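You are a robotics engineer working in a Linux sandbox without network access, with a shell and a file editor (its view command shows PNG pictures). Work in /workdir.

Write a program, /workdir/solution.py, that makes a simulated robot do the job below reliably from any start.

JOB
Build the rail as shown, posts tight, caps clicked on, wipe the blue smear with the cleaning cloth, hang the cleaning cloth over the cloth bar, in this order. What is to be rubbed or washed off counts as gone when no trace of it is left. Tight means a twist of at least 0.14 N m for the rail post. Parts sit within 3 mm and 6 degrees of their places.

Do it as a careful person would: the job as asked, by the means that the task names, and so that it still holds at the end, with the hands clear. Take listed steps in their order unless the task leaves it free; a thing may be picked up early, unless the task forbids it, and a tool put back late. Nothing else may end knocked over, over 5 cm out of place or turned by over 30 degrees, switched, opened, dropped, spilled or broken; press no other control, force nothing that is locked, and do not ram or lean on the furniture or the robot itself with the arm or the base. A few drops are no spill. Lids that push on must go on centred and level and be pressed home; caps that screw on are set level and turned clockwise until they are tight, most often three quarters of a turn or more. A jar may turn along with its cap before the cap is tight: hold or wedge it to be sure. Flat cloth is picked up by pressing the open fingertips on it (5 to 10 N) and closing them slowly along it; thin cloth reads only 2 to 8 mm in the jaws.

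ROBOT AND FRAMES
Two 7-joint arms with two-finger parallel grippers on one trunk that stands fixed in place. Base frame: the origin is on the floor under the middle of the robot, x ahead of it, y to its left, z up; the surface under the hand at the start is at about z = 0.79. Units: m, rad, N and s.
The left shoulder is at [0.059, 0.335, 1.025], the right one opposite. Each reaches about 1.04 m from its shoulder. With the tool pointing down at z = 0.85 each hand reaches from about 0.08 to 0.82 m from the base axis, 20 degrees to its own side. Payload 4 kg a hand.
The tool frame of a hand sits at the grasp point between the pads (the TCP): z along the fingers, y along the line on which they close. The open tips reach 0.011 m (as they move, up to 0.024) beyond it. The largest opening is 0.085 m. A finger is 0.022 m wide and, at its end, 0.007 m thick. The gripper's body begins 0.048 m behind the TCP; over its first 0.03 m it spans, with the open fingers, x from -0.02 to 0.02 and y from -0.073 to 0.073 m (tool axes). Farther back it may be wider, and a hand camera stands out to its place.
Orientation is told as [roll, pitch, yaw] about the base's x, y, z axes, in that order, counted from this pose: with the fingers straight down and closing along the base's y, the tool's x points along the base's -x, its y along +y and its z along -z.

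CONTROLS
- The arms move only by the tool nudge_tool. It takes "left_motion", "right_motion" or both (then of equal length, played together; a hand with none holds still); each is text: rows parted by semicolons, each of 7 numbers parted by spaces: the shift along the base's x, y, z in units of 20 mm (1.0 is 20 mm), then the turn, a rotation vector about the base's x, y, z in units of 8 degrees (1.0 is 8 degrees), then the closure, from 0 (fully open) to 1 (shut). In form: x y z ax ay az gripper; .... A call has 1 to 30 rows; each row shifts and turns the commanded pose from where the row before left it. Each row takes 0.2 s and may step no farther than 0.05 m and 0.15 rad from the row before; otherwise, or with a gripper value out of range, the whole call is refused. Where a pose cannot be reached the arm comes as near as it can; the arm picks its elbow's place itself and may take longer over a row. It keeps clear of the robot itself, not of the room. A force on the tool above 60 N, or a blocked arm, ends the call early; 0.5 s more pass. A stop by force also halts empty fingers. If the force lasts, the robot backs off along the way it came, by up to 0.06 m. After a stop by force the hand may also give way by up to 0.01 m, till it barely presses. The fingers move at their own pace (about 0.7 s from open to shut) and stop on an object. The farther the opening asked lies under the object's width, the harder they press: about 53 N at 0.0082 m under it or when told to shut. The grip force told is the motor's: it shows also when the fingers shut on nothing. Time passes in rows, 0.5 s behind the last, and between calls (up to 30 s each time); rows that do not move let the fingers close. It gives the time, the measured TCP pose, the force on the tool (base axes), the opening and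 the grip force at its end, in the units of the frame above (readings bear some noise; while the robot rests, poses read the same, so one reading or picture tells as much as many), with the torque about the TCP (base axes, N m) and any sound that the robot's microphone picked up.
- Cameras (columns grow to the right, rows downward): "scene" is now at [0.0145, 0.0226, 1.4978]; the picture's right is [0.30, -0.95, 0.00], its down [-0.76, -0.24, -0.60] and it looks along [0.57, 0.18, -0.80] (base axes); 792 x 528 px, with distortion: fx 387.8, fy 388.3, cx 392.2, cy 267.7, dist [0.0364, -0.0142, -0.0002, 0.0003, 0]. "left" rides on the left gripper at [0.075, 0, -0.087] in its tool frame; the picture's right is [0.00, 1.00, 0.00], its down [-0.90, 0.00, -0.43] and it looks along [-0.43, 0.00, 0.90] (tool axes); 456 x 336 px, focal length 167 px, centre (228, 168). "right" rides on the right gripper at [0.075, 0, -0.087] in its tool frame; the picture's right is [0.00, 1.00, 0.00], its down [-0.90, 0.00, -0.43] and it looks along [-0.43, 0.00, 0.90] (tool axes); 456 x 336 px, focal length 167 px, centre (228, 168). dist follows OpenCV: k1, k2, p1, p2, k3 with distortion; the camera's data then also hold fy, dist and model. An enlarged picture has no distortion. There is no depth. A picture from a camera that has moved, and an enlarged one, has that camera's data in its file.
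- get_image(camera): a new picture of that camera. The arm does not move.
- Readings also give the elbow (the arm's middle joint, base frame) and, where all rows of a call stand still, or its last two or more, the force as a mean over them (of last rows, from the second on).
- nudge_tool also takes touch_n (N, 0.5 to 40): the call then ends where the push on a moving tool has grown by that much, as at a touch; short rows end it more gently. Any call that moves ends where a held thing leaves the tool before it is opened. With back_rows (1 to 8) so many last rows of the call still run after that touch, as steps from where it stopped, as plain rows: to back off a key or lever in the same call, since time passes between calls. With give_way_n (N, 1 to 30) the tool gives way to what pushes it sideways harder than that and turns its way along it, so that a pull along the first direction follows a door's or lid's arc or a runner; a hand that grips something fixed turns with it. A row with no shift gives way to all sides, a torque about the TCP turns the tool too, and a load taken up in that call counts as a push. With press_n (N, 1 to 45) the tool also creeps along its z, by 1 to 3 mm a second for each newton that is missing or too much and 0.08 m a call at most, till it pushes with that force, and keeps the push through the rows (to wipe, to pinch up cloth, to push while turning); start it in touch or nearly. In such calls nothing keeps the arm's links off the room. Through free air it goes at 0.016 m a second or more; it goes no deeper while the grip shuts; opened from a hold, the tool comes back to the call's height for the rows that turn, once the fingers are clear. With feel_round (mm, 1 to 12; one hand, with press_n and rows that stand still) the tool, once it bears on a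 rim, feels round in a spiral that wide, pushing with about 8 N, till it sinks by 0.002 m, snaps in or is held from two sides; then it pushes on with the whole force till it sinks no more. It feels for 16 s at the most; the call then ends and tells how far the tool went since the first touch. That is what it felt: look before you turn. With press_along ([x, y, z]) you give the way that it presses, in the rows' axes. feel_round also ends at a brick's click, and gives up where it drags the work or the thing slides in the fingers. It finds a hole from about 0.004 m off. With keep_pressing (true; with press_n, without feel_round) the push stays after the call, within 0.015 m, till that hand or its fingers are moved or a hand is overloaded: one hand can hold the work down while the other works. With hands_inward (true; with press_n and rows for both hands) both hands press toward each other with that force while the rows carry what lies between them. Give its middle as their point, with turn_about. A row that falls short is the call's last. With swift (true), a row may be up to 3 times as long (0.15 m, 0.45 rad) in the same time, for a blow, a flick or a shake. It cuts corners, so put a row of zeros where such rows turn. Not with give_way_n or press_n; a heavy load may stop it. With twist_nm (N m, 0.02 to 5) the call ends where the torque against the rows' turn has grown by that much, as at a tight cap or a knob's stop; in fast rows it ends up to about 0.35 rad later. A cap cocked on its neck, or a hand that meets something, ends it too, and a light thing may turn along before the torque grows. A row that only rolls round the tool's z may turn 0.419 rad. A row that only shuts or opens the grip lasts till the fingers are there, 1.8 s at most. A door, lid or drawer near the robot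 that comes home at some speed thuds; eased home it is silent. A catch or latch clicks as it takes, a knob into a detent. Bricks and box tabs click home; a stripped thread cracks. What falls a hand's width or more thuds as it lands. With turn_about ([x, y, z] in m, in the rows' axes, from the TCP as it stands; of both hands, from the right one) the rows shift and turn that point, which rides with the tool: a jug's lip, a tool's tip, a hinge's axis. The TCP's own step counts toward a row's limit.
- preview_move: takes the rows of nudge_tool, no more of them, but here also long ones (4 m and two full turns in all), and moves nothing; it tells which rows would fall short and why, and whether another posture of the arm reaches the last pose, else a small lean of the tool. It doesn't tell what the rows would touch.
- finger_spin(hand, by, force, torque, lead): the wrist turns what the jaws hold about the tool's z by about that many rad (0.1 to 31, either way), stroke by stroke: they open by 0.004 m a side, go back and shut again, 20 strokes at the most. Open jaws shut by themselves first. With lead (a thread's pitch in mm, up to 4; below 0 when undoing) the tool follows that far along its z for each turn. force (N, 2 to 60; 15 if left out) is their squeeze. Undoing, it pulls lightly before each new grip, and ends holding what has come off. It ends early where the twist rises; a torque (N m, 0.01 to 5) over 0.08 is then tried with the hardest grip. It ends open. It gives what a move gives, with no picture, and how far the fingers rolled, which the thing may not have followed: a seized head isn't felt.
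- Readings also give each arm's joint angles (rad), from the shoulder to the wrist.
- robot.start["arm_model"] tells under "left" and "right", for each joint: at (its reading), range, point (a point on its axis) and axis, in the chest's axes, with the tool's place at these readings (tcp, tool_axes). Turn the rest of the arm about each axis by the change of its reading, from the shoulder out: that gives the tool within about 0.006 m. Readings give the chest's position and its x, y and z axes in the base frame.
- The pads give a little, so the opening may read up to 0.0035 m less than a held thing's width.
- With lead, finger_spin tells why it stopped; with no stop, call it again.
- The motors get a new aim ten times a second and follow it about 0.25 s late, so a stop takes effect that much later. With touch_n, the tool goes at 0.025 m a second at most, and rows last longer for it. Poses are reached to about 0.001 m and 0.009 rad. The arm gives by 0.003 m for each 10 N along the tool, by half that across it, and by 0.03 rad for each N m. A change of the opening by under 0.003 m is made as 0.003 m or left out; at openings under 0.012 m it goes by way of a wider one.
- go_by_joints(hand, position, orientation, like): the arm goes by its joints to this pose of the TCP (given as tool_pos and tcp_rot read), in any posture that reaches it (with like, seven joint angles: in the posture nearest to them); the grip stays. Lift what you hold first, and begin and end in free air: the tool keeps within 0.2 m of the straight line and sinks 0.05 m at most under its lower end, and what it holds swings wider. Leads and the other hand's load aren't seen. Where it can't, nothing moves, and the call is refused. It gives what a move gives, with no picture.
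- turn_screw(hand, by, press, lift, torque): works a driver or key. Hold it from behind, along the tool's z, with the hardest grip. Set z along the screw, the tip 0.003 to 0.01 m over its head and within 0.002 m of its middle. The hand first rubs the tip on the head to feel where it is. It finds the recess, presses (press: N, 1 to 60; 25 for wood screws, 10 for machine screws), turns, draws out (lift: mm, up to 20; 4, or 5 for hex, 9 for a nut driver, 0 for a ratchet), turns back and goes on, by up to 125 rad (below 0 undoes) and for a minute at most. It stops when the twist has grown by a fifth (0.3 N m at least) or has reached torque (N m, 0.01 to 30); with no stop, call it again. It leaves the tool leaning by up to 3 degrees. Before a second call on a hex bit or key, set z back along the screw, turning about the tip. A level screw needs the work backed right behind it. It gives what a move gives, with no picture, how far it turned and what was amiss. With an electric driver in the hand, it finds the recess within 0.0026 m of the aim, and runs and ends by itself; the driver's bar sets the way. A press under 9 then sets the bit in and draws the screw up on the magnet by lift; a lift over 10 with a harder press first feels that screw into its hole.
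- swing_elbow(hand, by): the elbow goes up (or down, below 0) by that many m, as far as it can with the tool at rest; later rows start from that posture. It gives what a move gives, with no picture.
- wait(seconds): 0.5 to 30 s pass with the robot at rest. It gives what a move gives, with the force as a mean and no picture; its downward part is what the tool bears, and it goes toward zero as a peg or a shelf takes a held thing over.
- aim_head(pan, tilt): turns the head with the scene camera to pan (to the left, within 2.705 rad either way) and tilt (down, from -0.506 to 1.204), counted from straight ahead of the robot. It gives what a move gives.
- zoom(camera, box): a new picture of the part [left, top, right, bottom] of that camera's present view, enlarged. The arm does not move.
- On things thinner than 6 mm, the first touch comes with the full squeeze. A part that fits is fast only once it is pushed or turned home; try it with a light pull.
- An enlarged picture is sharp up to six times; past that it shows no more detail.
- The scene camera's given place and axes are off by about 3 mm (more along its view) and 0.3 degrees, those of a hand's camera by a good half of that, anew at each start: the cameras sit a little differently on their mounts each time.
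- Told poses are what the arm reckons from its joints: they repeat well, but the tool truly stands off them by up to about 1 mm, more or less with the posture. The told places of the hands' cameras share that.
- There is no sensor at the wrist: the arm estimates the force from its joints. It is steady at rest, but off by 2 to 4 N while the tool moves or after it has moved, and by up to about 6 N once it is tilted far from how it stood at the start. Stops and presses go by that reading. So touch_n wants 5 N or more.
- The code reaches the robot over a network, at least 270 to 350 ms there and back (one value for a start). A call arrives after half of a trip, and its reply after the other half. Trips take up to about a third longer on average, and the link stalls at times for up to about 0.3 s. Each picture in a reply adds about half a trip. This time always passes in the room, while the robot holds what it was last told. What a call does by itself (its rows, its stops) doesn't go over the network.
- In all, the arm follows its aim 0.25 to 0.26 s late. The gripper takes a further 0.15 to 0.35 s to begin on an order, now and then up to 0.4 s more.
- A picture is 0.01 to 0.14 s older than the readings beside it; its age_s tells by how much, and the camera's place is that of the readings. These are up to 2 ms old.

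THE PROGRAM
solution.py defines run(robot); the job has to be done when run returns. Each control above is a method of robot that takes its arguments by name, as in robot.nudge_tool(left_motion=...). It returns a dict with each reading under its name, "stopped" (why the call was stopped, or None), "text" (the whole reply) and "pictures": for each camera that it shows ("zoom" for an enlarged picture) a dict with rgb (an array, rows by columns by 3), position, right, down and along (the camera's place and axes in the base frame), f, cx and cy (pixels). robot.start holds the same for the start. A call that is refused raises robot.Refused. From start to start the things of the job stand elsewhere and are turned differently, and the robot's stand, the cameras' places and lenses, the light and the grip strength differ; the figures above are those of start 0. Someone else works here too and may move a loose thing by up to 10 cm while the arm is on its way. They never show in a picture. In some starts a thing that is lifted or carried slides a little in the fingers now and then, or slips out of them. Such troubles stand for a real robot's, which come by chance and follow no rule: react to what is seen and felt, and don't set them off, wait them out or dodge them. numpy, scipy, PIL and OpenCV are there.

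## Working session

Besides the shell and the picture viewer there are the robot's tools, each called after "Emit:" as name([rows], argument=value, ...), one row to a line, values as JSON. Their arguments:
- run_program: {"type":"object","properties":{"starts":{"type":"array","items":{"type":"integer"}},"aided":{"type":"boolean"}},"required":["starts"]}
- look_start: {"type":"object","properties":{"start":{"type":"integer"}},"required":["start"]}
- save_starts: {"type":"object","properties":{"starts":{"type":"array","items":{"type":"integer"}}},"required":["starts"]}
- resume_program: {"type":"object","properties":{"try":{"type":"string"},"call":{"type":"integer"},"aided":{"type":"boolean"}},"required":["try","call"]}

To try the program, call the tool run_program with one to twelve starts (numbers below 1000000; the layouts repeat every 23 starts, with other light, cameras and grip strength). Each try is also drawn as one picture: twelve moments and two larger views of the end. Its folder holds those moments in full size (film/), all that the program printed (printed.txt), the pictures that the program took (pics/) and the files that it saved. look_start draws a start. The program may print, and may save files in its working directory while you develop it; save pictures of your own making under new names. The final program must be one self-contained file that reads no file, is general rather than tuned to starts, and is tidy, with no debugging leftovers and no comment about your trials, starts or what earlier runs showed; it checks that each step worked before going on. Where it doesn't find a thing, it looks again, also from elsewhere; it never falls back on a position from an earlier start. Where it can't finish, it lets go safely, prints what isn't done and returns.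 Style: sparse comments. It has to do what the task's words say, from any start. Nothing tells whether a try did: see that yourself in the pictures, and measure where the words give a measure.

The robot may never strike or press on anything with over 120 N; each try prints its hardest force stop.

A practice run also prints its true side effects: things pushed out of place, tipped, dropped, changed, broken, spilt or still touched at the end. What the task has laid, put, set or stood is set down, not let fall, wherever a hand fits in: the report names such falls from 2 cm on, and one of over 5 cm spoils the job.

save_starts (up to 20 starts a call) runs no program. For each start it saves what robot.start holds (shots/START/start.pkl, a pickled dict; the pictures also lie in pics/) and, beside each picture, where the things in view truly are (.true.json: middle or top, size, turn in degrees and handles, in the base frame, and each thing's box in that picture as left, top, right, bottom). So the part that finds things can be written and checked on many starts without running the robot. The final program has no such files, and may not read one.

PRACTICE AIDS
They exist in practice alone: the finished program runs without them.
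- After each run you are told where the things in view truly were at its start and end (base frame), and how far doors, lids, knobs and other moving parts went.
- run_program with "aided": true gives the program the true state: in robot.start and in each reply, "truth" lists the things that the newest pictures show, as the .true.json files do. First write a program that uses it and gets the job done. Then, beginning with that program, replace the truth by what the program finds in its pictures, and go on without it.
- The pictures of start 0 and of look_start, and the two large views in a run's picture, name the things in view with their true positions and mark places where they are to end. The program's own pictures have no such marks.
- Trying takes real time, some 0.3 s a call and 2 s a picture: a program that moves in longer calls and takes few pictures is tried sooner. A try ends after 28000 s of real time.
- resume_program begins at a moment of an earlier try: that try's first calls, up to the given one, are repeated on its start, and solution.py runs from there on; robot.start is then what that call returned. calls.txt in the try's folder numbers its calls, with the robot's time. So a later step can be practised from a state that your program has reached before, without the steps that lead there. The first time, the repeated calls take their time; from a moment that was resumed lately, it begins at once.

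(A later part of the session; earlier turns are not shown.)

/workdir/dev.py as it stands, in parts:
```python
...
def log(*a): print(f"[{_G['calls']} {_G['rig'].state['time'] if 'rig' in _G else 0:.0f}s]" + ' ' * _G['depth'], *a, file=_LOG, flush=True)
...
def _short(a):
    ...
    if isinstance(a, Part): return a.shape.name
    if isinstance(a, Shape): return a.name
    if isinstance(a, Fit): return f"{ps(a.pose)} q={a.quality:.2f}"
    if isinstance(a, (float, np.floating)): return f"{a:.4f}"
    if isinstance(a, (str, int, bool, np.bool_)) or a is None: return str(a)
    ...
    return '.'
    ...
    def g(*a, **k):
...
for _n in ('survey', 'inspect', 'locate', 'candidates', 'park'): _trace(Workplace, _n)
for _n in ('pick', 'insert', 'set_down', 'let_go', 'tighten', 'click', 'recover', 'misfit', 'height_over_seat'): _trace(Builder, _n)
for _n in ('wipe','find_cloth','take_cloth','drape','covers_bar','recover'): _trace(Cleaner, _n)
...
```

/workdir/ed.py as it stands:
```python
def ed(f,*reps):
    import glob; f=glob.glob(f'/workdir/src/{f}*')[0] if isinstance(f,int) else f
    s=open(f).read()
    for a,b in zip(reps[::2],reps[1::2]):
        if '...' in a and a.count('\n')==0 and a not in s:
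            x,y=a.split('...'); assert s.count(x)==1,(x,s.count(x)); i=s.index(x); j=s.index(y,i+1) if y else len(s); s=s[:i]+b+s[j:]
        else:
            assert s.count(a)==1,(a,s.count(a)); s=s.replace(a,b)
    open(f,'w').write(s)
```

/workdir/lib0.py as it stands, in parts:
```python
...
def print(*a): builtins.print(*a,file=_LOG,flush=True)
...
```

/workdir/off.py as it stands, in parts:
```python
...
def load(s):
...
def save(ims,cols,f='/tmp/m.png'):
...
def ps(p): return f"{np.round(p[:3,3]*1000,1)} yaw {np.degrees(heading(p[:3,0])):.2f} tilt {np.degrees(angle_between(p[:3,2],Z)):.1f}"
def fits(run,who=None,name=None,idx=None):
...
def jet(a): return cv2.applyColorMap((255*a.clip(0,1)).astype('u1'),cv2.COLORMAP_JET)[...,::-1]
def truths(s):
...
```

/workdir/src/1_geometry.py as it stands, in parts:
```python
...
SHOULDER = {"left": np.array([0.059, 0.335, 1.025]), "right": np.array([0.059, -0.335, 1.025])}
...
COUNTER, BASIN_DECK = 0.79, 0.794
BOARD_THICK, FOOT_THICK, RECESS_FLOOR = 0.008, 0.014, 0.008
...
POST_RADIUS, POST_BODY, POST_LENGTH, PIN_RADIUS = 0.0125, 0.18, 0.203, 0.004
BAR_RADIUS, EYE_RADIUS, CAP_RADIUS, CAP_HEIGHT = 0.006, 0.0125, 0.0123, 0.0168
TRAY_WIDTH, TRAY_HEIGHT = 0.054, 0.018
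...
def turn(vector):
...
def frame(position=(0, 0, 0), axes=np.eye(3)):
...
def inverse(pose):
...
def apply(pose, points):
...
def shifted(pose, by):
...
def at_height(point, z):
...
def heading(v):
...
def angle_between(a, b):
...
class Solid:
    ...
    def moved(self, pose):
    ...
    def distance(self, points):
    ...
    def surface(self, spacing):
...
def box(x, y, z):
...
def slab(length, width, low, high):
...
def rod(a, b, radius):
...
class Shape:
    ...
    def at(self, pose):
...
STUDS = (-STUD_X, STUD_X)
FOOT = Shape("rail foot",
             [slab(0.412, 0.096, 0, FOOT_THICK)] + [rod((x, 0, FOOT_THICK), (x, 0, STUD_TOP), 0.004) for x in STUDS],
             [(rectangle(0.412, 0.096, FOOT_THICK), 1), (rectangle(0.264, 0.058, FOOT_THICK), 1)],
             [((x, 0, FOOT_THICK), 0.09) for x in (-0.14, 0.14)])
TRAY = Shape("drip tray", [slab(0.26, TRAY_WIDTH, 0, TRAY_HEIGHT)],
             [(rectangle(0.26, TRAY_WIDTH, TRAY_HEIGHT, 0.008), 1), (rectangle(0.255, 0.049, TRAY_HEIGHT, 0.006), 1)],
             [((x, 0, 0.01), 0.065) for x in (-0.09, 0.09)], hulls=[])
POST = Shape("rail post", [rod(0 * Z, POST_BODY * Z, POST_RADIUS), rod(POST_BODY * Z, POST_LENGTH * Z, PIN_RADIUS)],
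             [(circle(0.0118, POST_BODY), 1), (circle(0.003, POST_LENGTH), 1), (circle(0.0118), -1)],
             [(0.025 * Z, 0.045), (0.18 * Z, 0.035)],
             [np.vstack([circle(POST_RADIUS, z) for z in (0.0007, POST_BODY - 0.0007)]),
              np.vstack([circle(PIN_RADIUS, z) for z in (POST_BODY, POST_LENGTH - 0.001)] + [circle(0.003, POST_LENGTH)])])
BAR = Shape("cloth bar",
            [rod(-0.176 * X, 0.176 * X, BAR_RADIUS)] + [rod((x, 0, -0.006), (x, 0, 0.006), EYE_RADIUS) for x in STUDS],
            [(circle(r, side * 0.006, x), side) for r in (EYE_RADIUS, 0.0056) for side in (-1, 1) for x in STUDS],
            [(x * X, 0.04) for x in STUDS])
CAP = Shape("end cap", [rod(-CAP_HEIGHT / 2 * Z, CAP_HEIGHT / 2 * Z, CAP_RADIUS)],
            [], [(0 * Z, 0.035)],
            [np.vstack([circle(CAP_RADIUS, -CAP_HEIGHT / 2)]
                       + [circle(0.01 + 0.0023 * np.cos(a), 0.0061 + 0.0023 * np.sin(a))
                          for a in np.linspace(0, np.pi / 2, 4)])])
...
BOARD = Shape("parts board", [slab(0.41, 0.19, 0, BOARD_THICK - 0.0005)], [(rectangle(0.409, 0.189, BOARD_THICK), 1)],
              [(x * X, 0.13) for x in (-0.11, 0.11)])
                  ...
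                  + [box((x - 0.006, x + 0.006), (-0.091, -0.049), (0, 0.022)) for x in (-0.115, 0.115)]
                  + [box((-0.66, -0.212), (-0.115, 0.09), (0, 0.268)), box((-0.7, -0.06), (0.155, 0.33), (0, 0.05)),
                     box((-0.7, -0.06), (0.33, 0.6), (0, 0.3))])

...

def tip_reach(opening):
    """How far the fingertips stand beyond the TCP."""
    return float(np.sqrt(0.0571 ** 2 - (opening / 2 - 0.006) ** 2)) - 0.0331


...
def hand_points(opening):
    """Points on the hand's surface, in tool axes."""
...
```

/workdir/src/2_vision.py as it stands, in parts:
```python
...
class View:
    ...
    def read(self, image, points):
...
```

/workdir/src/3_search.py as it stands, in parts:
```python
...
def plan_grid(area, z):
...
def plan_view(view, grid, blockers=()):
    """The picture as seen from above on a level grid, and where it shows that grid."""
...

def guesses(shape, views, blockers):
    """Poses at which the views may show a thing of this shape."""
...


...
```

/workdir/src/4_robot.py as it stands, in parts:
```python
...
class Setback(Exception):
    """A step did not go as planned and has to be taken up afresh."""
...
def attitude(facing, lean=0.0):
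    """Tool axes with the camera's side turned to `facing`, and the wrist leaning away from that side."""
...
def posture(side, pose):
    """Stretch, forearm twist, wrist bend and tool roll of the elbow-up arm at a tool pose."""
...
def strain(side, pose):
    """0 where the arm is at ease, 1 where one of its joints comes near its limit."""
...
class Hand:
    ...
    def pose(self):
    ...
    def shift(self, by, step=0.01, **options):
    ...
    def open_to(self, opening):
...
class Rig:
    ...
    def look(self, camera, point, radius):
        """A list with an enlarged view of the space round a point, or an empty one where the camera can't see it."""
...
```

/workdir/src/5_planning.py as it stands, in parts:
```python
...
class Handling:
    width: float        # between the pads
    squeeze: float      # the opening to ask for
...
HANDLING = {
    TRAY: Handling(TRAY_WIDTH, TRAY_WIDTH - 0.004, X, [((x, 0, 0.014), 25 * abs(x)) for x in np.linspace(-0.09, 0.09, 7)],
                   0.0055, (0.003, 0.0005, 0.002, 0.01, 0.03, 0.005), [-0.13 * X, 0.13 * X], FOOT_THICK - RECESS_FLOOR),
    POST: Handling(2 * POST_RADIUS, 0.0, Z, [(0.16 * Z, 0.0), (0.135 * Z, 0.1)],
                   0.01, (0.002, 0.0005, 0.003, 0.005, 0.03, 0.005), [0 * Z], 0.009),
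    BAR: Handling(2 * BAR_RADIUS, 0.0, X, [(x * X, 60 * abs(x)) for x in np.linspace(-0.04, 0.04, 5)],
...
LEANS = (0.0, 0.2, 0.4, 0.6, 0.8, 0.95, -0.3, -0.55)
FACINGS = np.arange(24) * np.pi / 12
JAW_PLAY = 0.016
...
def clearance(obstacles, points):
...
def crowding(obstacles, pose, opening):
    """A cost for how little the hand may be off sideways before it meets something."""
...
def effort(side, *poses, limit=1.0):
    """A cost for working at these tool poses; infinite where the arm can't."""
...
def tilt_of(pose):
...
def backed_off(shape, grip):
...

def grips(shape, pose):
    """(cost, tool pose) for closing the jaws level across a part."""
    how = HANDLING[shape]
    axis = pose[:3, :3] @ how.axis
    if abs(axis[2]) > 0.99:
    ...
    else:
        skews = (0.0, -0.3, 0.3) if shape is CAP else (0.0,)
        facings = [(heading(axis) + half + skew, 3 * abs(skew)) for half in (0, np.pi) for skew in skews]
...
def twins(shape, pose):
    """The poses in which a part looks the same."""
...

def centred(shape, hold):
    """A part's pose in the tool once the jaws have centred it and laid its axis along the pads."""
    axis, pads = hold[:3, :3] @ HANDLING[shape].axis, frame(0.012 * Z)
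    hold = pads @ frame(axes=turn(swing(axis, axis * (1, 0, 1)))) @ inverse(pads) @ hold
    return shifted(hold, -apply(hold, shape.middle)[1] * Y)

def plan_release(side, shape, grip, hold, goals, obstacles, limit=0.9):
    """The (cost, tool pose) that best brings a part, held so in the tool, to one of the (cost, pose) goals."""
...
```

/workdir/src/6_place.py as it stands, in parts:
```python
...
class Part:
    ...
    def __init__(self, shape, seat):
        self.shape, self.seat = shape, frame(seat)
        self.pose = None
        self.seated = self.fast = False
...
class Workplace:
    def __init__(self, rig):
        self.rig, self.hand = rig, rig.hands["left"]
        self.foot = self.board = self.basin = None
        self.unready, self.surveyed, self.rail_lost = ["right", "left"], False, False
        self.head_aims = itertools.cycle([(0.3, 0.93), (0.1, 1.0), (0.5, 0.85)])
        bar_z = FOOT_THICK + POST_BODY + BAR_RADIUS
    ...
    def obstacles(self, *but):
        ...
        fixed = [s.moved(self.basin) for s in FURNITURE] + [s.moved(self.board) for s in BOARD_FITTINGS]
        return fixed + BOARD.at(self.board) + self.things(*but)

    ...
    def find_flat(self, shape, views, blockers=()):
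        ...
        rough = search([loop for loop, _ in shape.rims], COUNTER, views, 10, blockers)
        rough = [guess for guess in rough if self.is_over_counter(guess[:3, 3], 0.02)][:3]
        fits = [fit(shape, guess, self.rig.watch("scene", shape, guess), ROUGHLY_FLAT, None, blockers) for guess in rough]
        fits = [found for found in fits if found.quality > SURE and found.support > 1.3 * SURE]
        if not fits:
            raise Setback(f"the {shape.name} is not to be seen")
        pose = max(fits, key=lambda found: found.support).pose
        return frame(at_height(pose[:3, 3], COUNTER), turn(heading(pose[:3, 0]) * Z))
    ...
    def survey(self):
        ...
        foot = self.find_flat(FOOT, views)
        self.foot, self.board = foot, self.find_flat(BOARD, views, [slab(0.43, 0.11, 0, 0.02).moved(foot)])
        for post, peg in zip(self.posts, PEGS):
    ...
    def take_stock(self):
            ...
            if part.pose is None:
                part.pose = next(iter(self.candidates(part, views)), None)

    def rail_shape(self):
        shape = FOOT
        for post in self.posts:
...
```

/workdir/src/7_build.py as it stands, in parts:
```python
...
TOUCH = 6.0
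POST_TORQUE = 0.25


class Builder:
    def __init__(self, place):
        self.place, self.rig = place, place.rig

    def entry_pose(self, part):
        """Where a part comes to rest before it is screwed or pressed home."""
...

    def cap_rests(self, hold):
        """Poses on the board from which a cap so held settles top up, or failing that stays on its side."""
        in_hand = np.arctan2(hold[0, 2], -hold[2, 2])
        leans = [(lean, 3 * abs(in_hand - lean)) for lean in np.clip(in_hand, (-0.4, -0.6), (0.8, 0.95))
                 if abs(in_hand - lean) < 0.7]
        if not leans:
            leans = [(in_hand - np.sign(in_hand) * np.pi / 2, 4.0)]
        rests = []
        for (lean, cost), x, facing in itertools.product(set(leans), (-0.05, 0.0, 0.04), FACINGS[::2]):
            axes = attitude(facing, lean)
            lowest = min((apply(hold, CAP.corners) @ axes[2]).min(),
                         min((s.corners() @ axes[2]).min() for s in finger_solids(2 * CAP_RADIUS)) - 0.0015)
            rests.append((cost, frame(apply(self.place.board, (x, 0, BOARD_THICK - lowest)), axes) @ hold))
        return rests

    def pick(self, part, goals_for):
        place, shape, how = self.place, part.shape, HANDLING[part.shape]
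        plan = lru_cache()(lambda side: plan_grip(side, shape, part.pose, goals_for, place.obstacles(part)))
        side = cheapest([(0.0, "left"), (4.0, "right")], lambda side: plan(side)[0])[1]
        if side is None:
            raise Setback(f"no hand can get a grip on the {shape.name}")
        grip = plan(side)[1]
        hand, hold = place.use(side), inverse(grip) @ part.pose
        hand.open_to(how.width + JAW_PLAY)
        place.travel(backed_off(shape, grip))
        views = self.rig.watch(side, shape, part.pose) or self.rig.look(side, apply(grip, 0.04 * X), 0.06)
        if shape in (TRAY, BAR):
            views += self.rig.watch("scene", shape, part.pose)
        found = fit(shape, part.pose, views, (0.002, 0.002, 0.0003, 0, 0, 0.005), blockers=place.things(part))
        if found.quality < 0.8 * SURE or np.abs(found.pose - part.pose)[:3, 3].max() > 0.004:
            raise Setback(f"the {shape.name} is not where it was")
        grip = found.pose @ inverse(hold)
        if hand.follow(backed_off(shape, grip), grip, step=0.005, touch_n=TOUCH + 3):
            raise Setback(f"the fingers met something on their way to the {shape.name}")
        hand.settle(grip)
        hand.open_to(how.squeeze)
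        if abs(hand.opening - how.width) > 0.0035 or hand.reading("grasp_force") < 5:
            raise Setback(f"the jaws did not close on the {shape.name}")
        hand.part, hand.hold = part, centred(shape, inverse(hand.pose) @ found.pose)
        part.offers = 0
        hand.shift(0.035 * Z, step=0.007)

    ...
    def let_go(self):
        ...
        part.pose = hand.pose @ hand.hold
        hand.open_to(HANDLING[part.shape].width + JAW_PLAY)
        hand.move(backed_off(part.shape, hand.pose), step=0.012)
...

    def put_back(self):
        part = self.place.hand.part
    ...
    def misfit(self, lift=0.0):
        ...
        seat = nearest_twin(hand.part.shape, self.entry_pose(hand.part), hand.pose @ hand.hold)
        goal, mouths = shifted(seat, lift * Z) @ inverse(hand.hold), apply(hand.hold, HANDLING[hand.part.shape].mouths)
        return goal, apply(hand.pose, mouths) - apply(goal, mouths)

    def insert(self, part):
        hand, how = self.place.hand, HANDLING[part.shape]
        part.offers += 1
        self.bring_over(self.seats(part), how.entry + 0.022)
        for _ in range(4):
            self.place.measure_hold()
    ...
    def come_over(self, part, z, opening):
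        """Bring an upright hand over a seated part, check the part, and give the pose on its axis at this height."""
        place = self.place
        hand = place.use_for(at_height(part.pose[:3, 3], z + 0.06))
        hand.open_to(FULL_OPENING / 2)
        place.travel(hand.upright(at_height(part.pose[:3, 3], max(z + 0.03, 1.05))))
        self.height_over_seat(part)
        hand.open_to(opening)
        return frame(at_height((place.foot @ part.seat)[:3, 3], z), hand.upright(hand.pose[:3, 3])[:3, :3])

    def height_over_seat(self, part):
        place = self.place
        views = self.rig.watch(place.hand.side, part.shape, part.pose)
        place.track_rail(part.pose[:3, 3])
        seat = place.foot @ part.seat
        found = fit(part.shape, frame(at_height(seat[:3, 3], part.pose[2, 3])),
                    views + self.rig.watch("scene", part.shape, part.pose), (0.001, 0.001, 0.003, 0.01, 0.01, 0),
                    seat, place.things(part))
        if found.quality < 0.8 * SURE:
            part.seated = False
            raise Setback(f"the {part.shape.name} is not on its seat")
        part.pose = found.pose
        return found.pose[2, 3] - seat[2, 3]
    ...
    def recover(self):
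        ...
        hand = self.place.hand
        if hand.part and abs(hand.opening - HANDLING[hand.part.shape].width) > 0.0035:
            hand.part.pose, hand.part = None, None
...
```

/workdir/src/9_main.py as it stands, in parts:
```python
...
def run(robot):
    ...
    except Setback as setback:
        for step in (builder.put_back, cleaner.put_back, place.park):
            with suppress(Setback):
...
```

View /tmp/m.png

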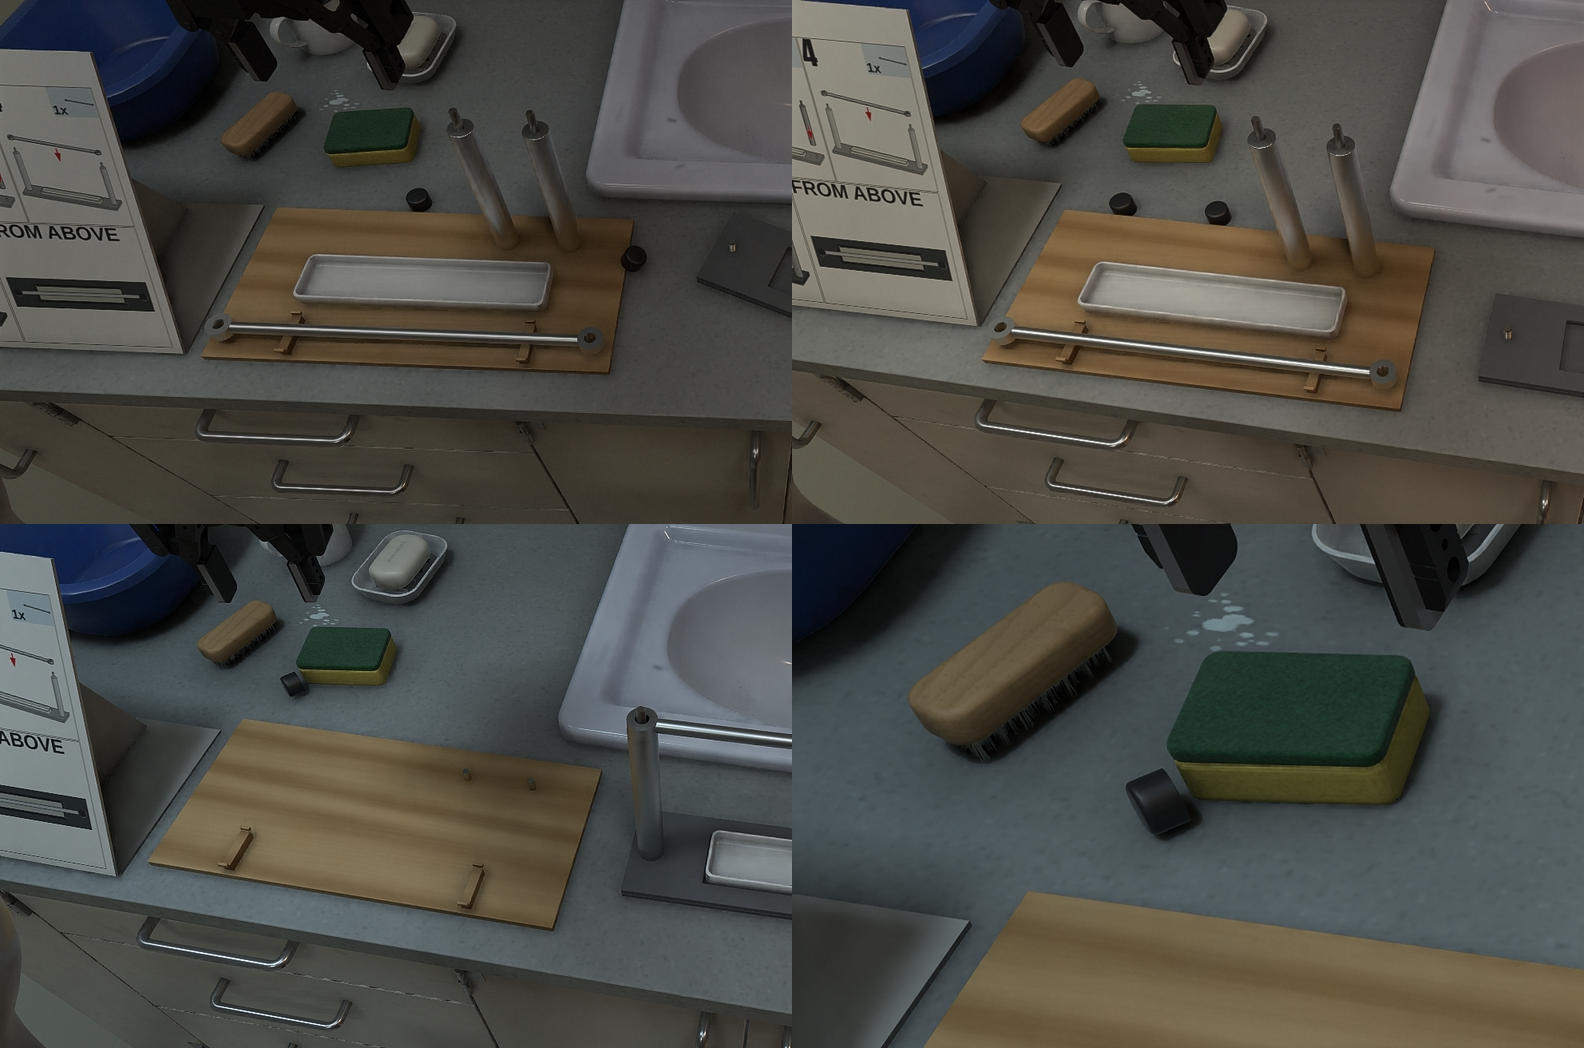

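```bash
cd /workdir; cat >> off.py <<'E'
class FakeRig:
    def __init__(s):
        s.state={}; s.hands={k:Hand(s,k) for k in SHOULDER}
def offplace(s,built=4):
    T=truths(s); d={k['name']:k for k in T}; p=Workplace(FakeRig())
    p.basin=frame(at_height(np.array(d['blue smear']['centre'])+(0.106,0.243,0),COUNTER))
    y=np.radians(d['rail foot']['yaw']); y=y-np.pi if y>0 else y
    p.foot=frame(at_height(d['rail foot']['centre'],COUNTER),turn(y*Z))
    t=d['drip tray']; R=turn(np.radians(t['yaw'])*Z); p.board=frame(at_height(t['centre']+R@(0,0.006,0),COUNTER),R)
    for k,q in enumerate(p.parts):
        if k<built: q.pose,q.seated,q.fast=p.foot@q.seat,True,True
    return p,Builder(p)
E
cat > /tmp/a.py <<'E'
exec(open('/workdir/off.py').read())
p,b=offplace(6); c=p.parts[4]; c.pose=frame((0.562,0.406,0.7984)); ob=p.obstacles(c)
for side in ('left','right'):
  for lean in LEANS:
    G=[(cost,g) for cost,g in grips(CAP,c.pose) if abs(g[2,0]+np.sin(-lean)*1)<1e-3]
    ok=[(effort(side,g,backed_off(CAP,g)),crowding(ob,g,0.0406),g) for _,g in G]
    rel=plan_release(side,CAP,G[0][1],inverse(G[0][1])@c.pose,b.seats(c),ob)[0]
    print(side,lean,len(G),'reach',sum(e<9 for e,_,_ in ok),'free',sum(e<9 for _,e,_ in ok),'both',sum(e+f<19 for e,f,_ in ok),'release',rel,min(max(strain(side,r),strain(side,shifted(r,.045*Z))) for r in [s@inverse(c.pose)@G[0][1] for _,s in b.seats(c)]))
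E
python3 /tmp/a.py; n=$(grep -n "did not get where" runs/021_start11/log.txt | cut -d: -f1); sed -n "$((n-32)),$((n+3))p" runs/021_start11/log.txt | sed 's/ F\[[^]]*\]//' | cut -c1-170
```

```text
left 0.0 72 reach 66 free 6 both 3 release inf 3.312731892064674
left 0.2 72 reach 66 free 9 both 5 release inf 1.3945015757153536
left 0.4 72 reach 54 free 7 both 0 release 0.4990475018512854 0.2573864162379407
left 0.6 72 reach 52 free 1 both 0 release 1.1131273877976342 0.0
left 0.8 72 reach 33 free 0 both 0 release 1.4424149063116172 0.0
left 0.95 72 reach 30 free 0 both 0 release 1.606382011250024 0.003316101117307686
left -0.3 72 reach 67 free 9 both 7 release 2.052410823601133 0.8960048746004591
left -0.55 72 reach 60 free 1 both 0 release 0.8851635728430783 0.2575366187155985
right 0.0 72 reach 0 free 6 both 0 release 0.10549329372805294 0.0
right 0.2 72 reach 0 free 9 both 0 release 0.10458501378462709 0.0
right 0.4 72 reach 0 free 7 both 0 release 0.13775922039254856 0.0
right 0.6 72 reach 4 free 1 both 0 release 0.7129330334696782 0.049659118796557586
right 0.8 72 reach 12 free 0 both 0 release 1.5853565186237457 0.25083163825071714
right 0.95 72 reach 10 free 0 both 0 release 1.8457628069240717 0.45475890926704327
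right -0.3 72 reach 0 free 9 both 0 release 0.09410932685729805 0.0
right -0.55 72 reach 0 free 1 both 0 release 0.09667548156572521 0.0
[292 638s]   -> [(409.1 -154.0 999.6 yaw -78.9 tilt 168.6) [[ 0.0005 -0.0003  0.0004] [-0.0004 -0.0004  0.001 ]]] cpu 0.0
[292 638s]  let_go
[293 644s]   ~ nudge l (409.1 -154.4 1000.3 yaw -78.8 tilt 168.7) w0.0284 g0.1 q[ 0.6  0.7 -0.6  1.2  0.3  1.2  0.2] e[0.28 0.19 1.36] 
[294 646s]   ~ nudge l (407.4 -144.2 1049.5 yaw -78.8 tilt 168.7) w0.0284 g0.1 q[ 0.6  0.6 -0.6  1.1  0.3  1.3  0.2] e[0.27 0.2  1.37] 
[294 646s] locate end cap
[294 646s]  inspect end cap (451.9 70.4 801.1 yaw 0.0 tilt 0.9)
[296 649s]   ~ nudge l (451.3 150.4 1090.5 yaw -25.2 tilt 179.7) w0.0284 g0.1 q[ 0.1  0.3 -0.4  1.4  0.1  1.5 -0.1] e[0.18 0.32 1.43] 
[298 652s]   ~ nudge l (372.0 -68.6 1089.3 yaw -52.2 tilt 179.6) w0.0284 g0.1 q[ 0.6  0.5 -0.6  1.1  0.3  1.6 -0.2] e[0.24 0.21 1.39] 
[299 652s]   fit#51 recognise end cap v3 (451.9 70.1 800.1 yaw -0.0 tilt 179.2) q=0.82
[299 652s]   -> True cpu 0.8
[299 652s] pick end cap
[299 652s]  plan_grip left end cap (451.9 70.1 800.1 yaw -0.0 tilt 179.2)
[299 652s]   -> [inf None] cpu 8.6
[299 652s]  plan_grip right end cap (451.9 70.1 800.1 yaw -0.0 tilt 179.2)
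[299 652s]   -> [6.2701 (459.4 62.7 817.2 yaw -45.0 tilt 148.5)] cpu 7.6
[299 652s]  park
[300 674s]   ~ nudge l (419.7 318.5 1129.9 yaw -3.0 tilt 179.5) w0.0284 g0.1 q[-0.1  0.1 -0.2  1.5  0.   1.6  0. ] e[0.1  0.34 1.44] 
[301 678s]  ~ nudge r (419.9 -319.1 1130.2 yaw 2.6 tilt 179.7) w0.0408 g0.1 q[ 0.5  0.1  0.5  1.5 -0.1  1.6  0.1] e[ 0.11 -0.31  1.44] 
[302 679s]  ~ nudge r (420.1 -318.6 1130.3 yaw 2.7 tilt 179.7) w0.0408 g0.2 q[ 0.5  0.1  0.5  1.5 -0.1  1.6  0.1] e[ 0.11 -0.31  1.44] 
[303 683s]  ~ nudge r (476.9 44.4 859.2 yaw -44.8 tilt 148.7) w0.0408 g0.0 q[ 0.7  0.9  0.4  1.3 -0.8  1.4 -0.8] e[ 0.33 -0.13  1.28] 
[304 683s]  fit#52 pick end cap v1 (452.9 68.8 800.0 yaw -0.0 tilt 179.2) d=[ 0.9 -1.3 -0.1] q=0.80
[305 687s]  ~ nudge r (460.2 61.9 817.4 yaw -45.5 tilt 148.3) w0.0408 g0.0 q[ 0.7  1.   0.4  1.3 -0.9  1.3 -0.8] e[ 0.33 -0.11  1.27] {'touch_n': 9.0}
[306 688s]  ~ nudge r (460.6 61.7 817.9 yaw -45.5 tilt 148.3) w0.0408 g0.1 q[ 0.7  1.   0.4  1.3 -0.9  1.3 -0.8] e[ 0.33 -0.11  1.27] 
[307 690s]  ~ nudge r (460.7 61.4 817.0 yaw -45.2 tilt 148.0) w0.0235 g49.6 q[ 0.7  1.   0.4  1.3 -0.9  1.3 -0.8] e[ 0.33 -0.12  1.26] 
[308 692s]  ~ nudge r (460.3 61.0 852.8 yaw -45.2 tilt 148.0) w0.0235 g50.3 q[ 0.7  0.9  0.4  1.3 -0.9  1.4 -0.8] e[ 0.32 -0.12  1.28] 
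[308 692s] set_down
[309 697s]  ~ nudge r (395.3 288.6 851.7 yaw -9.4 tilt 129.6) w0.0235 g49.7 q[ 1.6  1.1  0.5  1.2  0.6  0.8 -1.9] e[0.04 0.04 1.22] 
[309 697s]  ! right hand out of reach, approached as far as the arm can: row 13 (row 13: the arm would meet the other arm; short by 0.008 m and 0.052 rad)
[310 698s]  ~ nudge r (395.3 289.1 850.8 yaw -8.3 tilt 129.2) w0.0235 g50.1 q[ 1.7  1.1  0.5  1.2  0.6  0.8 -1.9] e[0.04 0.04 1.22] 
[310 698s]  ! right hand out of reach, approached as far as the arm can: row 1 (row 1: the arm would meet the other arm; short by 0.008 m and 0.052 rad)
[311 700s]  ~ nudge r (395.1 289.4 851.1 yaw -8.4 tilt 129.2) w0.0235 g49.9 q[ 1.7  1.1  0.5  1.2  0.6  0.8 -1.9] e[0.04 0.04 1.22] 
[311 700s]  ! right hand out of reach, approached as far as the arm can: row 1 (row 1: the arm would meet the other arm; short by 0.009 m and 0.052 rad)
[311 700s]  SETBACK the right hand did not get where it was sent
[311 700s] recover
[311 700s] insert end cap
[311 700s]  SETBACK the end cap can't be set down as it is held
```

```bash
cd /workdir; cat > /tmp/a.py <<'E'
exec(open('/workdir/off.py').read())
ims=[]
for s in (6,10,18,11,22,14):
    f=list(fits(f'021_start{s}',who=['candidates']))[-1]; p,b=offplace(s)
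    grid=apply(p.board,plan_grid(((-0.4,0.12),(0.105,0.4)),0))
    v=f['views'][1]; image,seen=plan_view(v,grid,f['blockers'])
    tone=cv2.GaussianBlur(2*np.log(image),(0,0),1); tone-=np.median(tone[seen],0)
    chroma=np.ptp(tone,axis=2); light=tone.mean(2)
    m=seen&((chroma>0.25)|(light>0.35))
    R=lambda a: cv2.resize(np.ascontiguousarray(np.rot90(a)),None,fx=1.6,fy=1.6)
    ims+=[R(((image**2/255)**.7*255).clip(0,255).astype('u1')),R(jet(chroma*seen)),R(jet((0.5+light/2)*seen)),R(ndimage.binary_opening(m,iterations=4).astype('u1')*255)]
save(ims,4)
E
python3 /tmp/a.py; grep -h -o '"name": "[^"]*"' shots/*/pics/*.true.json | sort | uniq -c; python3 - <<'E'
import json,glob
seen=set()
for f in glob.glob('/workdir/shots/*/pics/*.true.json'):
    for k in json.load(open(f)):
        if k['name'] not in seen and 'size' in k: seen.add(k['name']); print(k['name'],k['size'])
E
```

```text
     69 "name": "blue smear"
     69 "name": "cleaning cloth"
     69 "name": "cloth bar"
     69 "name": "drip tray"
    138 "name": "end cap"
      3 "name": "leaflet"
     60 "name": "parts board"
     69 "name": "rail foot"
    138 "name": "rail post"Traceback (most recent call last):
  File "<stdin>", line 5, in <module>
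TypeError: string indices must be integers, not 'str'
```

View /tmp/m.png

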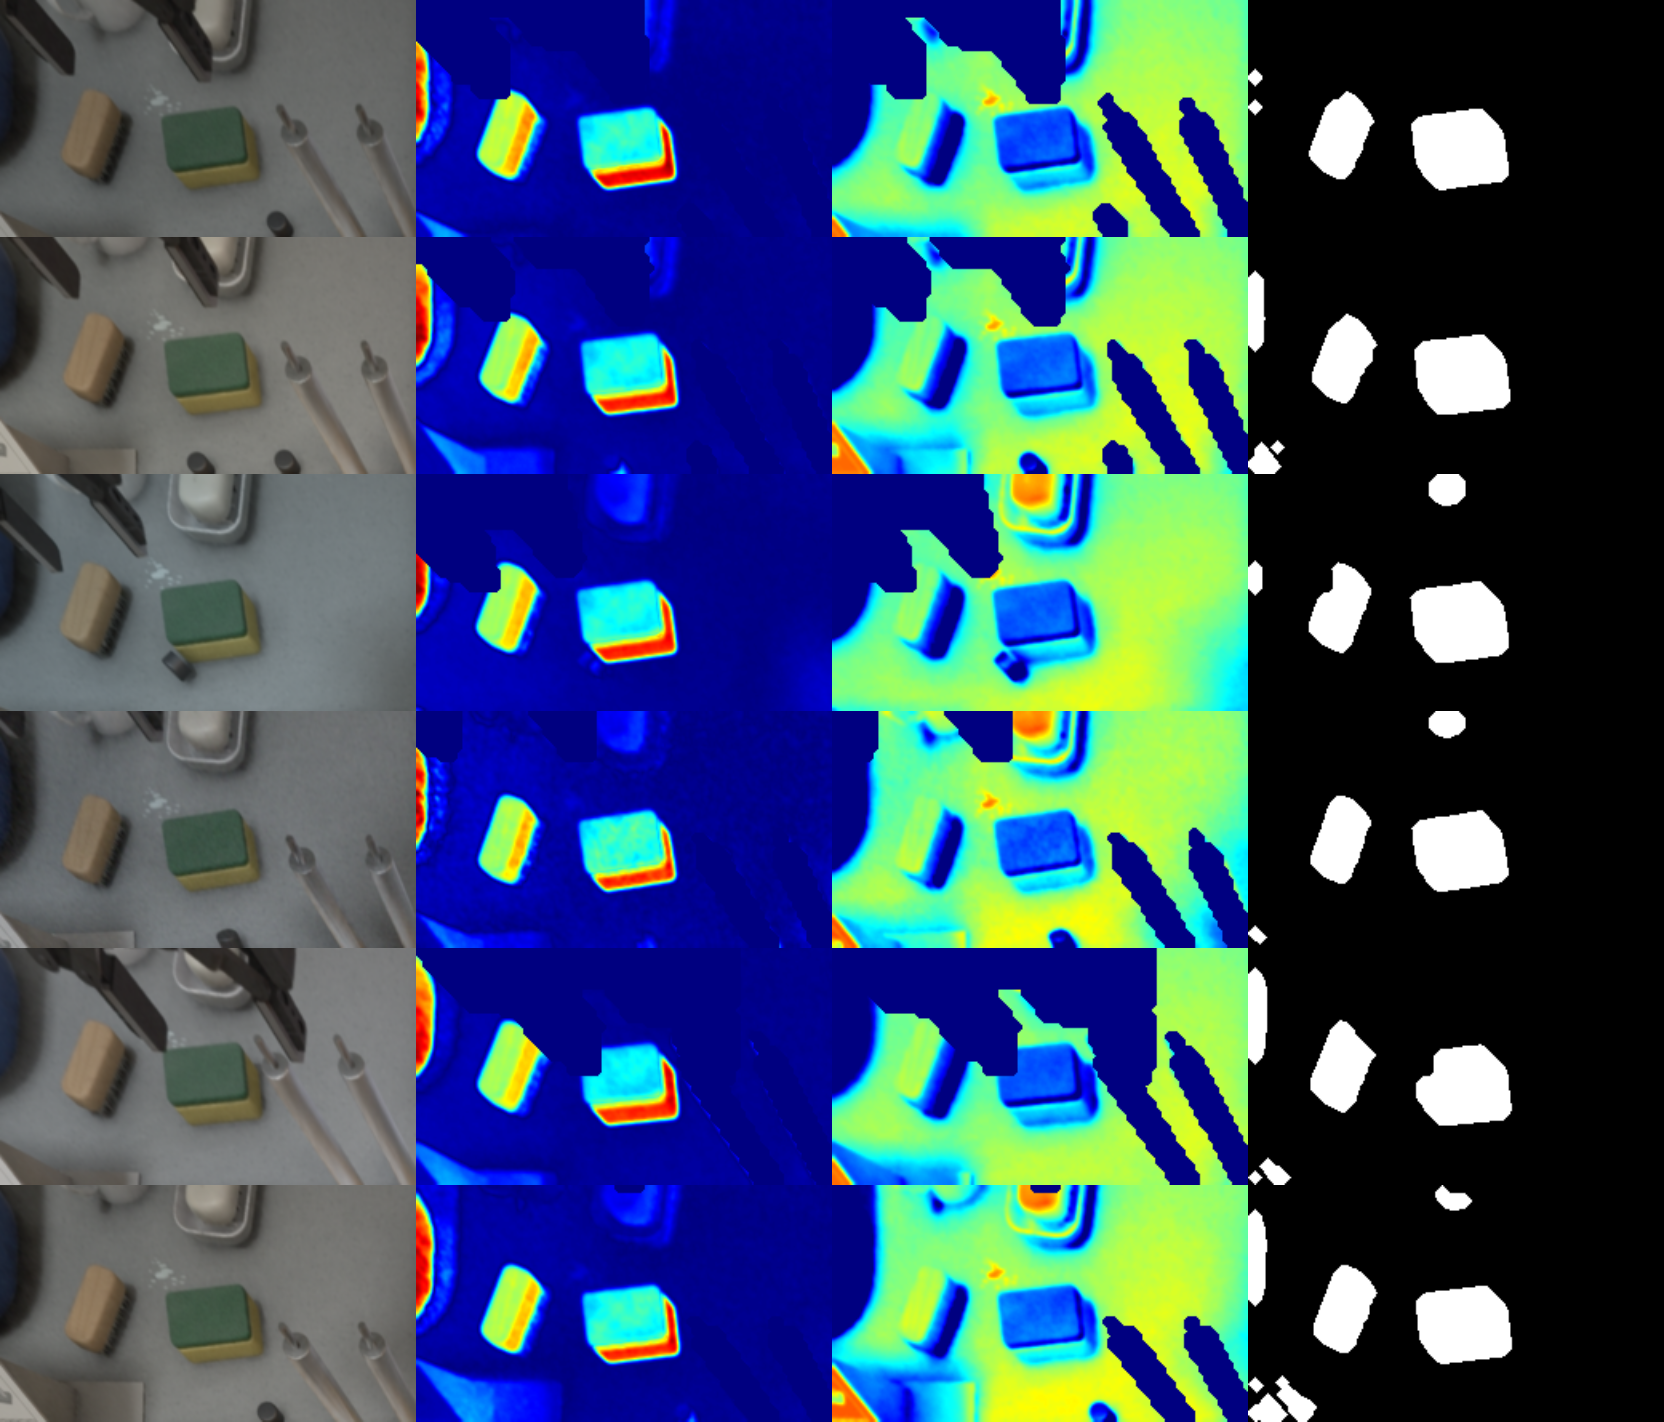

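```bash
cd /workdir; cat > /tmp/e.py <<'E'
exec(open('/workdir/ed.py').read())
ed(1,'''box((-0.66, -0.212), (-0.115, 0.09), (0, 0.268)), box((-0.7, -0.06), (0.155, 0.33), (0, 0.05)),
                     box((-0.7, -0.06), (0.33, 0.6), (0, 0.3))])''','''box((-0.66, -0.212), (-0.115, 0.09), (0, 0.268)), box((-0.7, -0.06), (0.33, 0.6), (0, 0.3))])''',
'''

def tip_reach(opening):''','''
TRUNK = [rod(shoulder - 0.3 * Z, shoulder + 0.2 * Z, 0.1) for shoulder in SHOULDER.values()]


def tip_reach(opening):''')
ed(3,'def guesses(shape','''def clutter(views, grid, blockers):
    """Low boxes round the things on a grid that stand out from the counter by their colour."""
    coloured = np.zeros(grid.shape[:2], bool)
    for view in views:
        image, seen = plan_view(view, grid, blockers)
        tone = cv2.GaussianBlur(2 * np.log(image), (0, 0), 1)
        if seen.any():
            coloured |= seen & (np.ptp(tone - np.median(tone[seen], 0), axis=2) > 0.25)
    labels, count = ndimage.label(ndimage.binary_opening(coloured, iterations=4))
    outlines = [cv2.minAreaRect(grid[labels == k + 1][:, :2].astype(np.float32)) for k in range(count)]
    return [slab(*size, 0, 0.036).moved(frame((*middle, COUNTER), turn(np.radians(angle) * Z)))
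            for middle, size, angle in outlines]


def guesses(shape''')
ed(5,'    width: float        # between','    shape: Shape\n    width: float        # between',
'HANDLING = {...LEANS = (','''HANDLING = {how.shape: how for how in (
    Handling(TRAY, TRAY_WIDTH, TRAY_WIDTH - 0.004, X, [((x, 0, 0.014), 25 * abs(x)) for x in np.linspace(-0.09, 0.09, 7)],
             0.0055, (0.003, 0.0005, 0.002, 0.01, 0.03, 0.005), [-0.13 * X, 0.13 * X], FOOT_THICK - RECESS_FLOOR),
    Handling(POST, 2 * POST_RADIUS, 0.0, Z, [(0.16 * Z, 0.0), (0.135 * Z, 0.1)],
             0.01, (0.002, 0.0005, 0.003, 0.005, 0.03, 0.005), [0 * Z], 0.009),
    Handling(BAR, 2 * BAR_RADIUS, 0.0, X, [(x * X, 60 * abs(x)) for x in np.linspace(-0.04, 0.04, 5)],
             0.012, (0.003, 0.0005, 0.002, 0.05, 0.02, 0.004), [(x, 0, -0.006) for x in STUDS], 0.023),
    Handling(CAP, 2 * CAP_RADIUS, 0.0, Z, [(0 * Z, 0.0)],
             0.0055, (0.002, 0.0005, 0.002, 0.02, 0.08, 0.02), [-CAP_HEIGHT / 2 * Z], 0.009))}
CAP_BY_FACES = replace(HANDLING[CAP], width=CAP_HEIGHT, axis=Y)
''',
'def cheapest(...def effort','''def cheapest(options, *extras, enough=np.inf):
    """The (cost, option) with the least cost once the extras, which are slow to work out, are added."""
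    best = (np.inf, None)
    for cost, option in sorted(options, key=lambda pair: pair[0]):
        if cost >= best[0] or enough <= 0:
            break
        for extra in extras:
            cost += extra(option) if cost < best[0] else 0
        enough -= cost < np.inf
        if cost < best[0]:
            best = (cost, option)
    return best


''',
'''def grips(shape, pose):
    """(cost, tool pose) for closing the jaws level across a part."""
    how = HANDLING[shape]
''','''def grips(how, pose):
    """(cost, tool pose) for closing the jaws level across a part."""
''','(0.0, -0.3, 0.3) if shape is CAP','(0.0, -0.3, 0.3) if how.shape is CAP',
'def centred(shape, hold):','def centred(how, hold):','hold[:3, :3] @ HANDLING[shape].axis','hold[:3, :3] @ how.axis','-apply(hold, shape.middle)[1]','-apply(hold, how.shape.middle)[1]',
'def plan_release(...def plan_route','''def plan_release(side, how, grip, hold, goals, obstacles, limit=0.9):
    """The (cost, tool pose) that best brings a part, held so in the tool, to one of the (cost, pose) goals."""
    roll = posture(side, grip)[3]
    releases = [(cost, goal @ inverse(hold)) for cost, goal in goals]
    return cheapest([(cost, release) for cost, release in releases if release[2, 2] < 0.1],
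                    lambda release: effort(side, release, shifted(release, 0.045 * Z), limit=limit),
                    lambda release: 0.15 * abs(posture(side, release)[3] - roll),
                    lambda release: crowding(obstacles, release, how.width + JAW_PLAY))


def plan_grip(side, how, pose, goals_for, obstacles):
    """The (cost, tool pose) of the best grip on a part; goals_for tells where it may go in a given hold."""
    opening = how.width + JAW_PLAY

    def delivery(grip):
        hold = inverse(grip) @ pose
        if clearance(how.shape.at(hold), hand_points(round(opening, 3))) < 0.002:
            return np.inf
        return plan_release(side, how, grip, hold, goals_for(hold), obstacles)[0]

    def room(grip):
        cost = crowding(obstacles, grip, opening)
        if cost < np.inf:
            cost += crowding(obstacles, grip, how.width) + crowding(obstacles, backed_off(how.shape, grip), opening)
        return cost

    options = [(cost + effort(side, grip, backed_off(how.shape, grip)), grip) for cost, grip in grips(how, pose)]
    return cheapest(options, room, delivery, enough=40)


''')
ed(6,'''        self.shape, self.seat = shape, frame(seat)
''','''        self.shape, self.seat, self.how = shape, frame(seat), HANDLING[shape]
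''','''        self.foot = self.board = self.basin = None
''','''        self.foot = self.board = self.basin = None
        self.clutter = []
''','return fixed + BOARD.at(self.board) + self.things(*but)','return TRUNK + fixed + self.clutter + BOARD.at(self.board) + self.things(*but)',
'''                part.pose = next(iter(self.candidates(part, views)), None)
''','''                part.pose = next(iter(self.candidates(part, views)), None)
        behind = apply(self.board, plan_grid(((-0.4, 0.12), (0.11, 0.4)), 0.003))
        self.clutter = clutter(self.rig.look("scene", behind.mean((0, 1)), 0.2), behind, self.things())
''')
ed(7,'    def cap_rests(...        hand.open_to(how.width + JAW_PLAY)','''    def cap_rests(self, hold):
        """Poses on the board from which a cap so held settles: top up, or failing that on its side or its top."""
        rests = []
        for lean in LEANS:
            up = attitude(0, lean)[2]
            tilt = angle_between(up, hold[:3, 2])
            cost = min([cost + 3 * abs(tilt - rest) for rest, reach, cost in CAP_RESTS if abs(tilt - rest) < reach],
                       default=np.inf)
            lowest = min((apply(hold, CAP.corners) @ up).min(), (hand_points(2 * CAP_RADIUS) @ up).min() - 0.0015)
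            for x, facing in itertools.product((-0.05, 0.0, 0.04, 0.15), FACINGS[::2]):
                tool = frame(apply(self.place.board, (x, 0, BOARD_THICK - lowest)), attitude(facing, lean))
                rests.append((cost + 40 * x ** 2, tool @ hold))
        return rests

    def goals(self, part, hold):
        """Where to take a part: to its seat, and a cap that isn't top up or handy first to the board."""
        if part.shape is not CAP:
            return self.seats(part)
        rests = [(5 + cost, pose) for cost, pose in self.cap_rests(hold)]
        return rests if is_tipped(part) else rests + self.seats(part)

    def choose_grip(self, part):
        ways = [(0.0, ("left", HANDLING[part.shape])), (6.0, ("right", HANDLING[part.shape]))]
        if part.shape is CAP and abs(tilt_of(part.pose) - np.pi / 2) < 0.3:
            ways += [(cost + 2, (side, CAP_BY_FACES)) for cost, (side, _) in ways]
        best, obstacles = (np.inf, None), self.place.obstacles(part)
        for cost, (side, how) in ways:
            if cost < best[0]:
                more, grip = plan_grip(side, how, part.pose, lambda hold: self.goals(part, hold), obstacles)
                best = min(best, (cost + more, (side, how, grip)), key=lambda pair: pair[0])
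        if best[1] is None:
            raise Setback(f"no hand can get a grip on the {part.shape.name}")
        return best[1]

    def pick(self, part):
        place, shape = self.place, part.shape
        side, how, grip = self.choose_grip(part)
        hand, hold = place.use(side), inverse(grip) @ part.pose
''',
'''        hand.part, hand.hold = part, centred(shape, inverse(hand.pose) @ found.pose)
        part.offers = 0
''','''        hand.part, hand.hold = part, centred(how, inverse(hand.pose) @ found.pose)
        part.how, part.offers = how, 0
''',
'    def bring_over(...    def let_go','''    def release_for(self, goals):
        hand = self.place.hand
        obstacles = self.place.obstacles(hand.part)
        return plan_release(hand.side, hand.part.how, hand.pose, hand.hold, goals, obstacles, limit=1.1)[1]

''','hand.open_to(HANDLING[part.shape].width + JAW_PLAY)','hand.open_to(part.how.width + JAW_PLAY)',
'    def set_down(...    def misfit','''    def put_down(self):
        """Set the held part back where it was, or a cap on the board."""
        hand, part = self.place.hand, self.place.hand.part
        if part:
            release = self.release_for(self.cap_rests(hand.hold) if part.shape is CAP else
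                                       [(0.0, pose) for pose in twins(part.shape, part.pose)])
            if release is None:
                raise Setback(f"the {part.shape.name} can't be set down as it is held")
            self.place.travel(shifted(release, 0.03 * Z))
            hand.shift(-0.033 * Z, step=0.002, touch_n=TOUCH)
            self.let_go()

''','apply(hand.hold, HANDLING[hand.part.shape].mouths)','apply(hand.hold, hand.part.how.mouths)',
'''        hand, how = self.place.hand, HANDLING[part.shape]
        part.offers += 1
        self.bring_over(self.seats(part), how.entry + 0.022)
''','''        hand, how = self.place.hand, part.how
        part.offers += 1
        self.place.travel(shifted(release, (how.entry + 0.022) * Z))
''','def insert(self, part):','def insert(self, part, release):',
'        if self.place.hand.part and part.offers < 5...    def recover','''        place = self.place
        if place.hand.part:
            release = self.release_for(self.seats(part))
            if release is None or is_tipped(part) or part.offers >= 5 or place.rail_lost:
                self.put_down()
            else:
                self.insert(part, release)
        elif place.rail_lost:
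            place.look_afresh()
            place.find_rail()
        elif part.seated:
            (self.tighten if part.shape is POST else self.click)(part)
        else:
            place.locate(part)
            if part.shape is CAP:
                axes = turn(heading(part.pose[:3, 2]) * Z) @ turn(tilt_of(part.pose) * is_tipped(part) * Y)
                part.pose = frame(part.pose[:3, 3], axes)
            self.pick(part)

''','abs(hand.opening - HANDLING[hand.part.shape].width)','abs(hand.opening - hand.part.how.width)',
'POST_TORQUE = 0.25\n','''POST_TORQUE = 0.25
# The tilts at which a cap comes to rest, from how far off it settles there, and what is then left to do.
CAP_RESTS = ((0.0, 0.7, 0.0), (np.pi / 2, 0.2, 4.0), (np.pi, 0.3, 9.0))


def is_tipped(part):
    return part.shape is CAP and tilt_of(part.pose) > 0.13
''')
ed(9,'builder.put_back, cleaner.put_back','builder.put_down, cleaner.put_down')
ed(8,'def put_back','def put_down')
ed(6,'''        rough = [guess for guess in rough if self.is_over_counter(guess[:3, 3], 0.02)][:3]
''','''        rough = [guess for guess in rough if self.is_over_counter(guess[:3, 3], 0.02)
                 and clearance(blockers, shape.at(guess)[0].surface(0.03)) >= 0][:3]
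''','pose = max(fits, key=lambda found: found.support).pose','pose = max(fits, key=lambda found: found.evidence).pose',
'[slab(0.43, 0.11, 0, 0.02).moved(foot)]','FOOT.at(foot)')
ed('/workdir/dev.py',"'set_down'","'put_down'","    if isinstance(a, Shape): return a.name\n","    if isinstance(a, Shape): return a.name\n    if isinstance(a, Handling): return f'{a.shape.name} w{a.width}'\n")
E
python3 /tmp/e.py; ./mk dev.py
cat > /tmp/a.py <<'E'
exec(open('/workdir/off.py').read())
for s in range(23):
    p,b=offplace(s); print(s,'foot-board gap %.3f'%min(FOOT.at(p.foot)[0].distance(BOARD.at(p.board)[0].surface(0.01))),end=' ')
    if s%4==3: print()
def setup(s):
    p,b=offplace(s); f=list(fits(f'021_start{s}',who=['candidates']))[-1]
    p.clutter=clutter(f['views'][1:2],apply(p.board,plan_grid(((-0.4,0.12),(0.11,0.4)),0.003)),f['blockers']); return p,b
for s,pos,yaw,tilt in [(6,(0.562,0.406,0.7984),0,0),(10,(.548,.397,.7984),0,0),(18,(.599,.580,.8023),50,90),(11,(.452,.07,.7984),0,180)]:
    p,b=setup(s); c=p.parts[4]; c.pose=frame(pos,turn(np.radians(yaw)*Z)@turn(np.radians(tilt)*Y)); t=time.time()
    try:
        side,how,g=b.choose_grip(c); hold=inverse(g)@c.pose; r=plan_release(side,how,g,hold,b.goals(c,hold),p.obstacles(c)); print(s,side,how.width,ps(g),'->',r[0],ps(r[1]@hold))
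    except Setback as e: print(s,e,[(ps(x.pose),x.half) for x in p.clutter])
    print('  cpu',time.time()-t)
E
python3 /tmp/a.py
```

```text
1804 solution.pyTraceback (most recent call last):
  File "/tmp/a.py", line 1, in <module>
    exec(open('/workdir/off.py').read())
    ~~~~^^^^^^^^^^^^^^^^^^^^^^^^^^^^^^^^
  File "<string>", line 2, in <module>
  File "/workdir/src/5_planning.py", line 27, in <module>
    CAP_BY_FACES = replace(HANDLING[CAP], width=CAP_HEIGHT, axis=Y)
                   ^^^^^^^
NameError: name 'replace' is not defined
```

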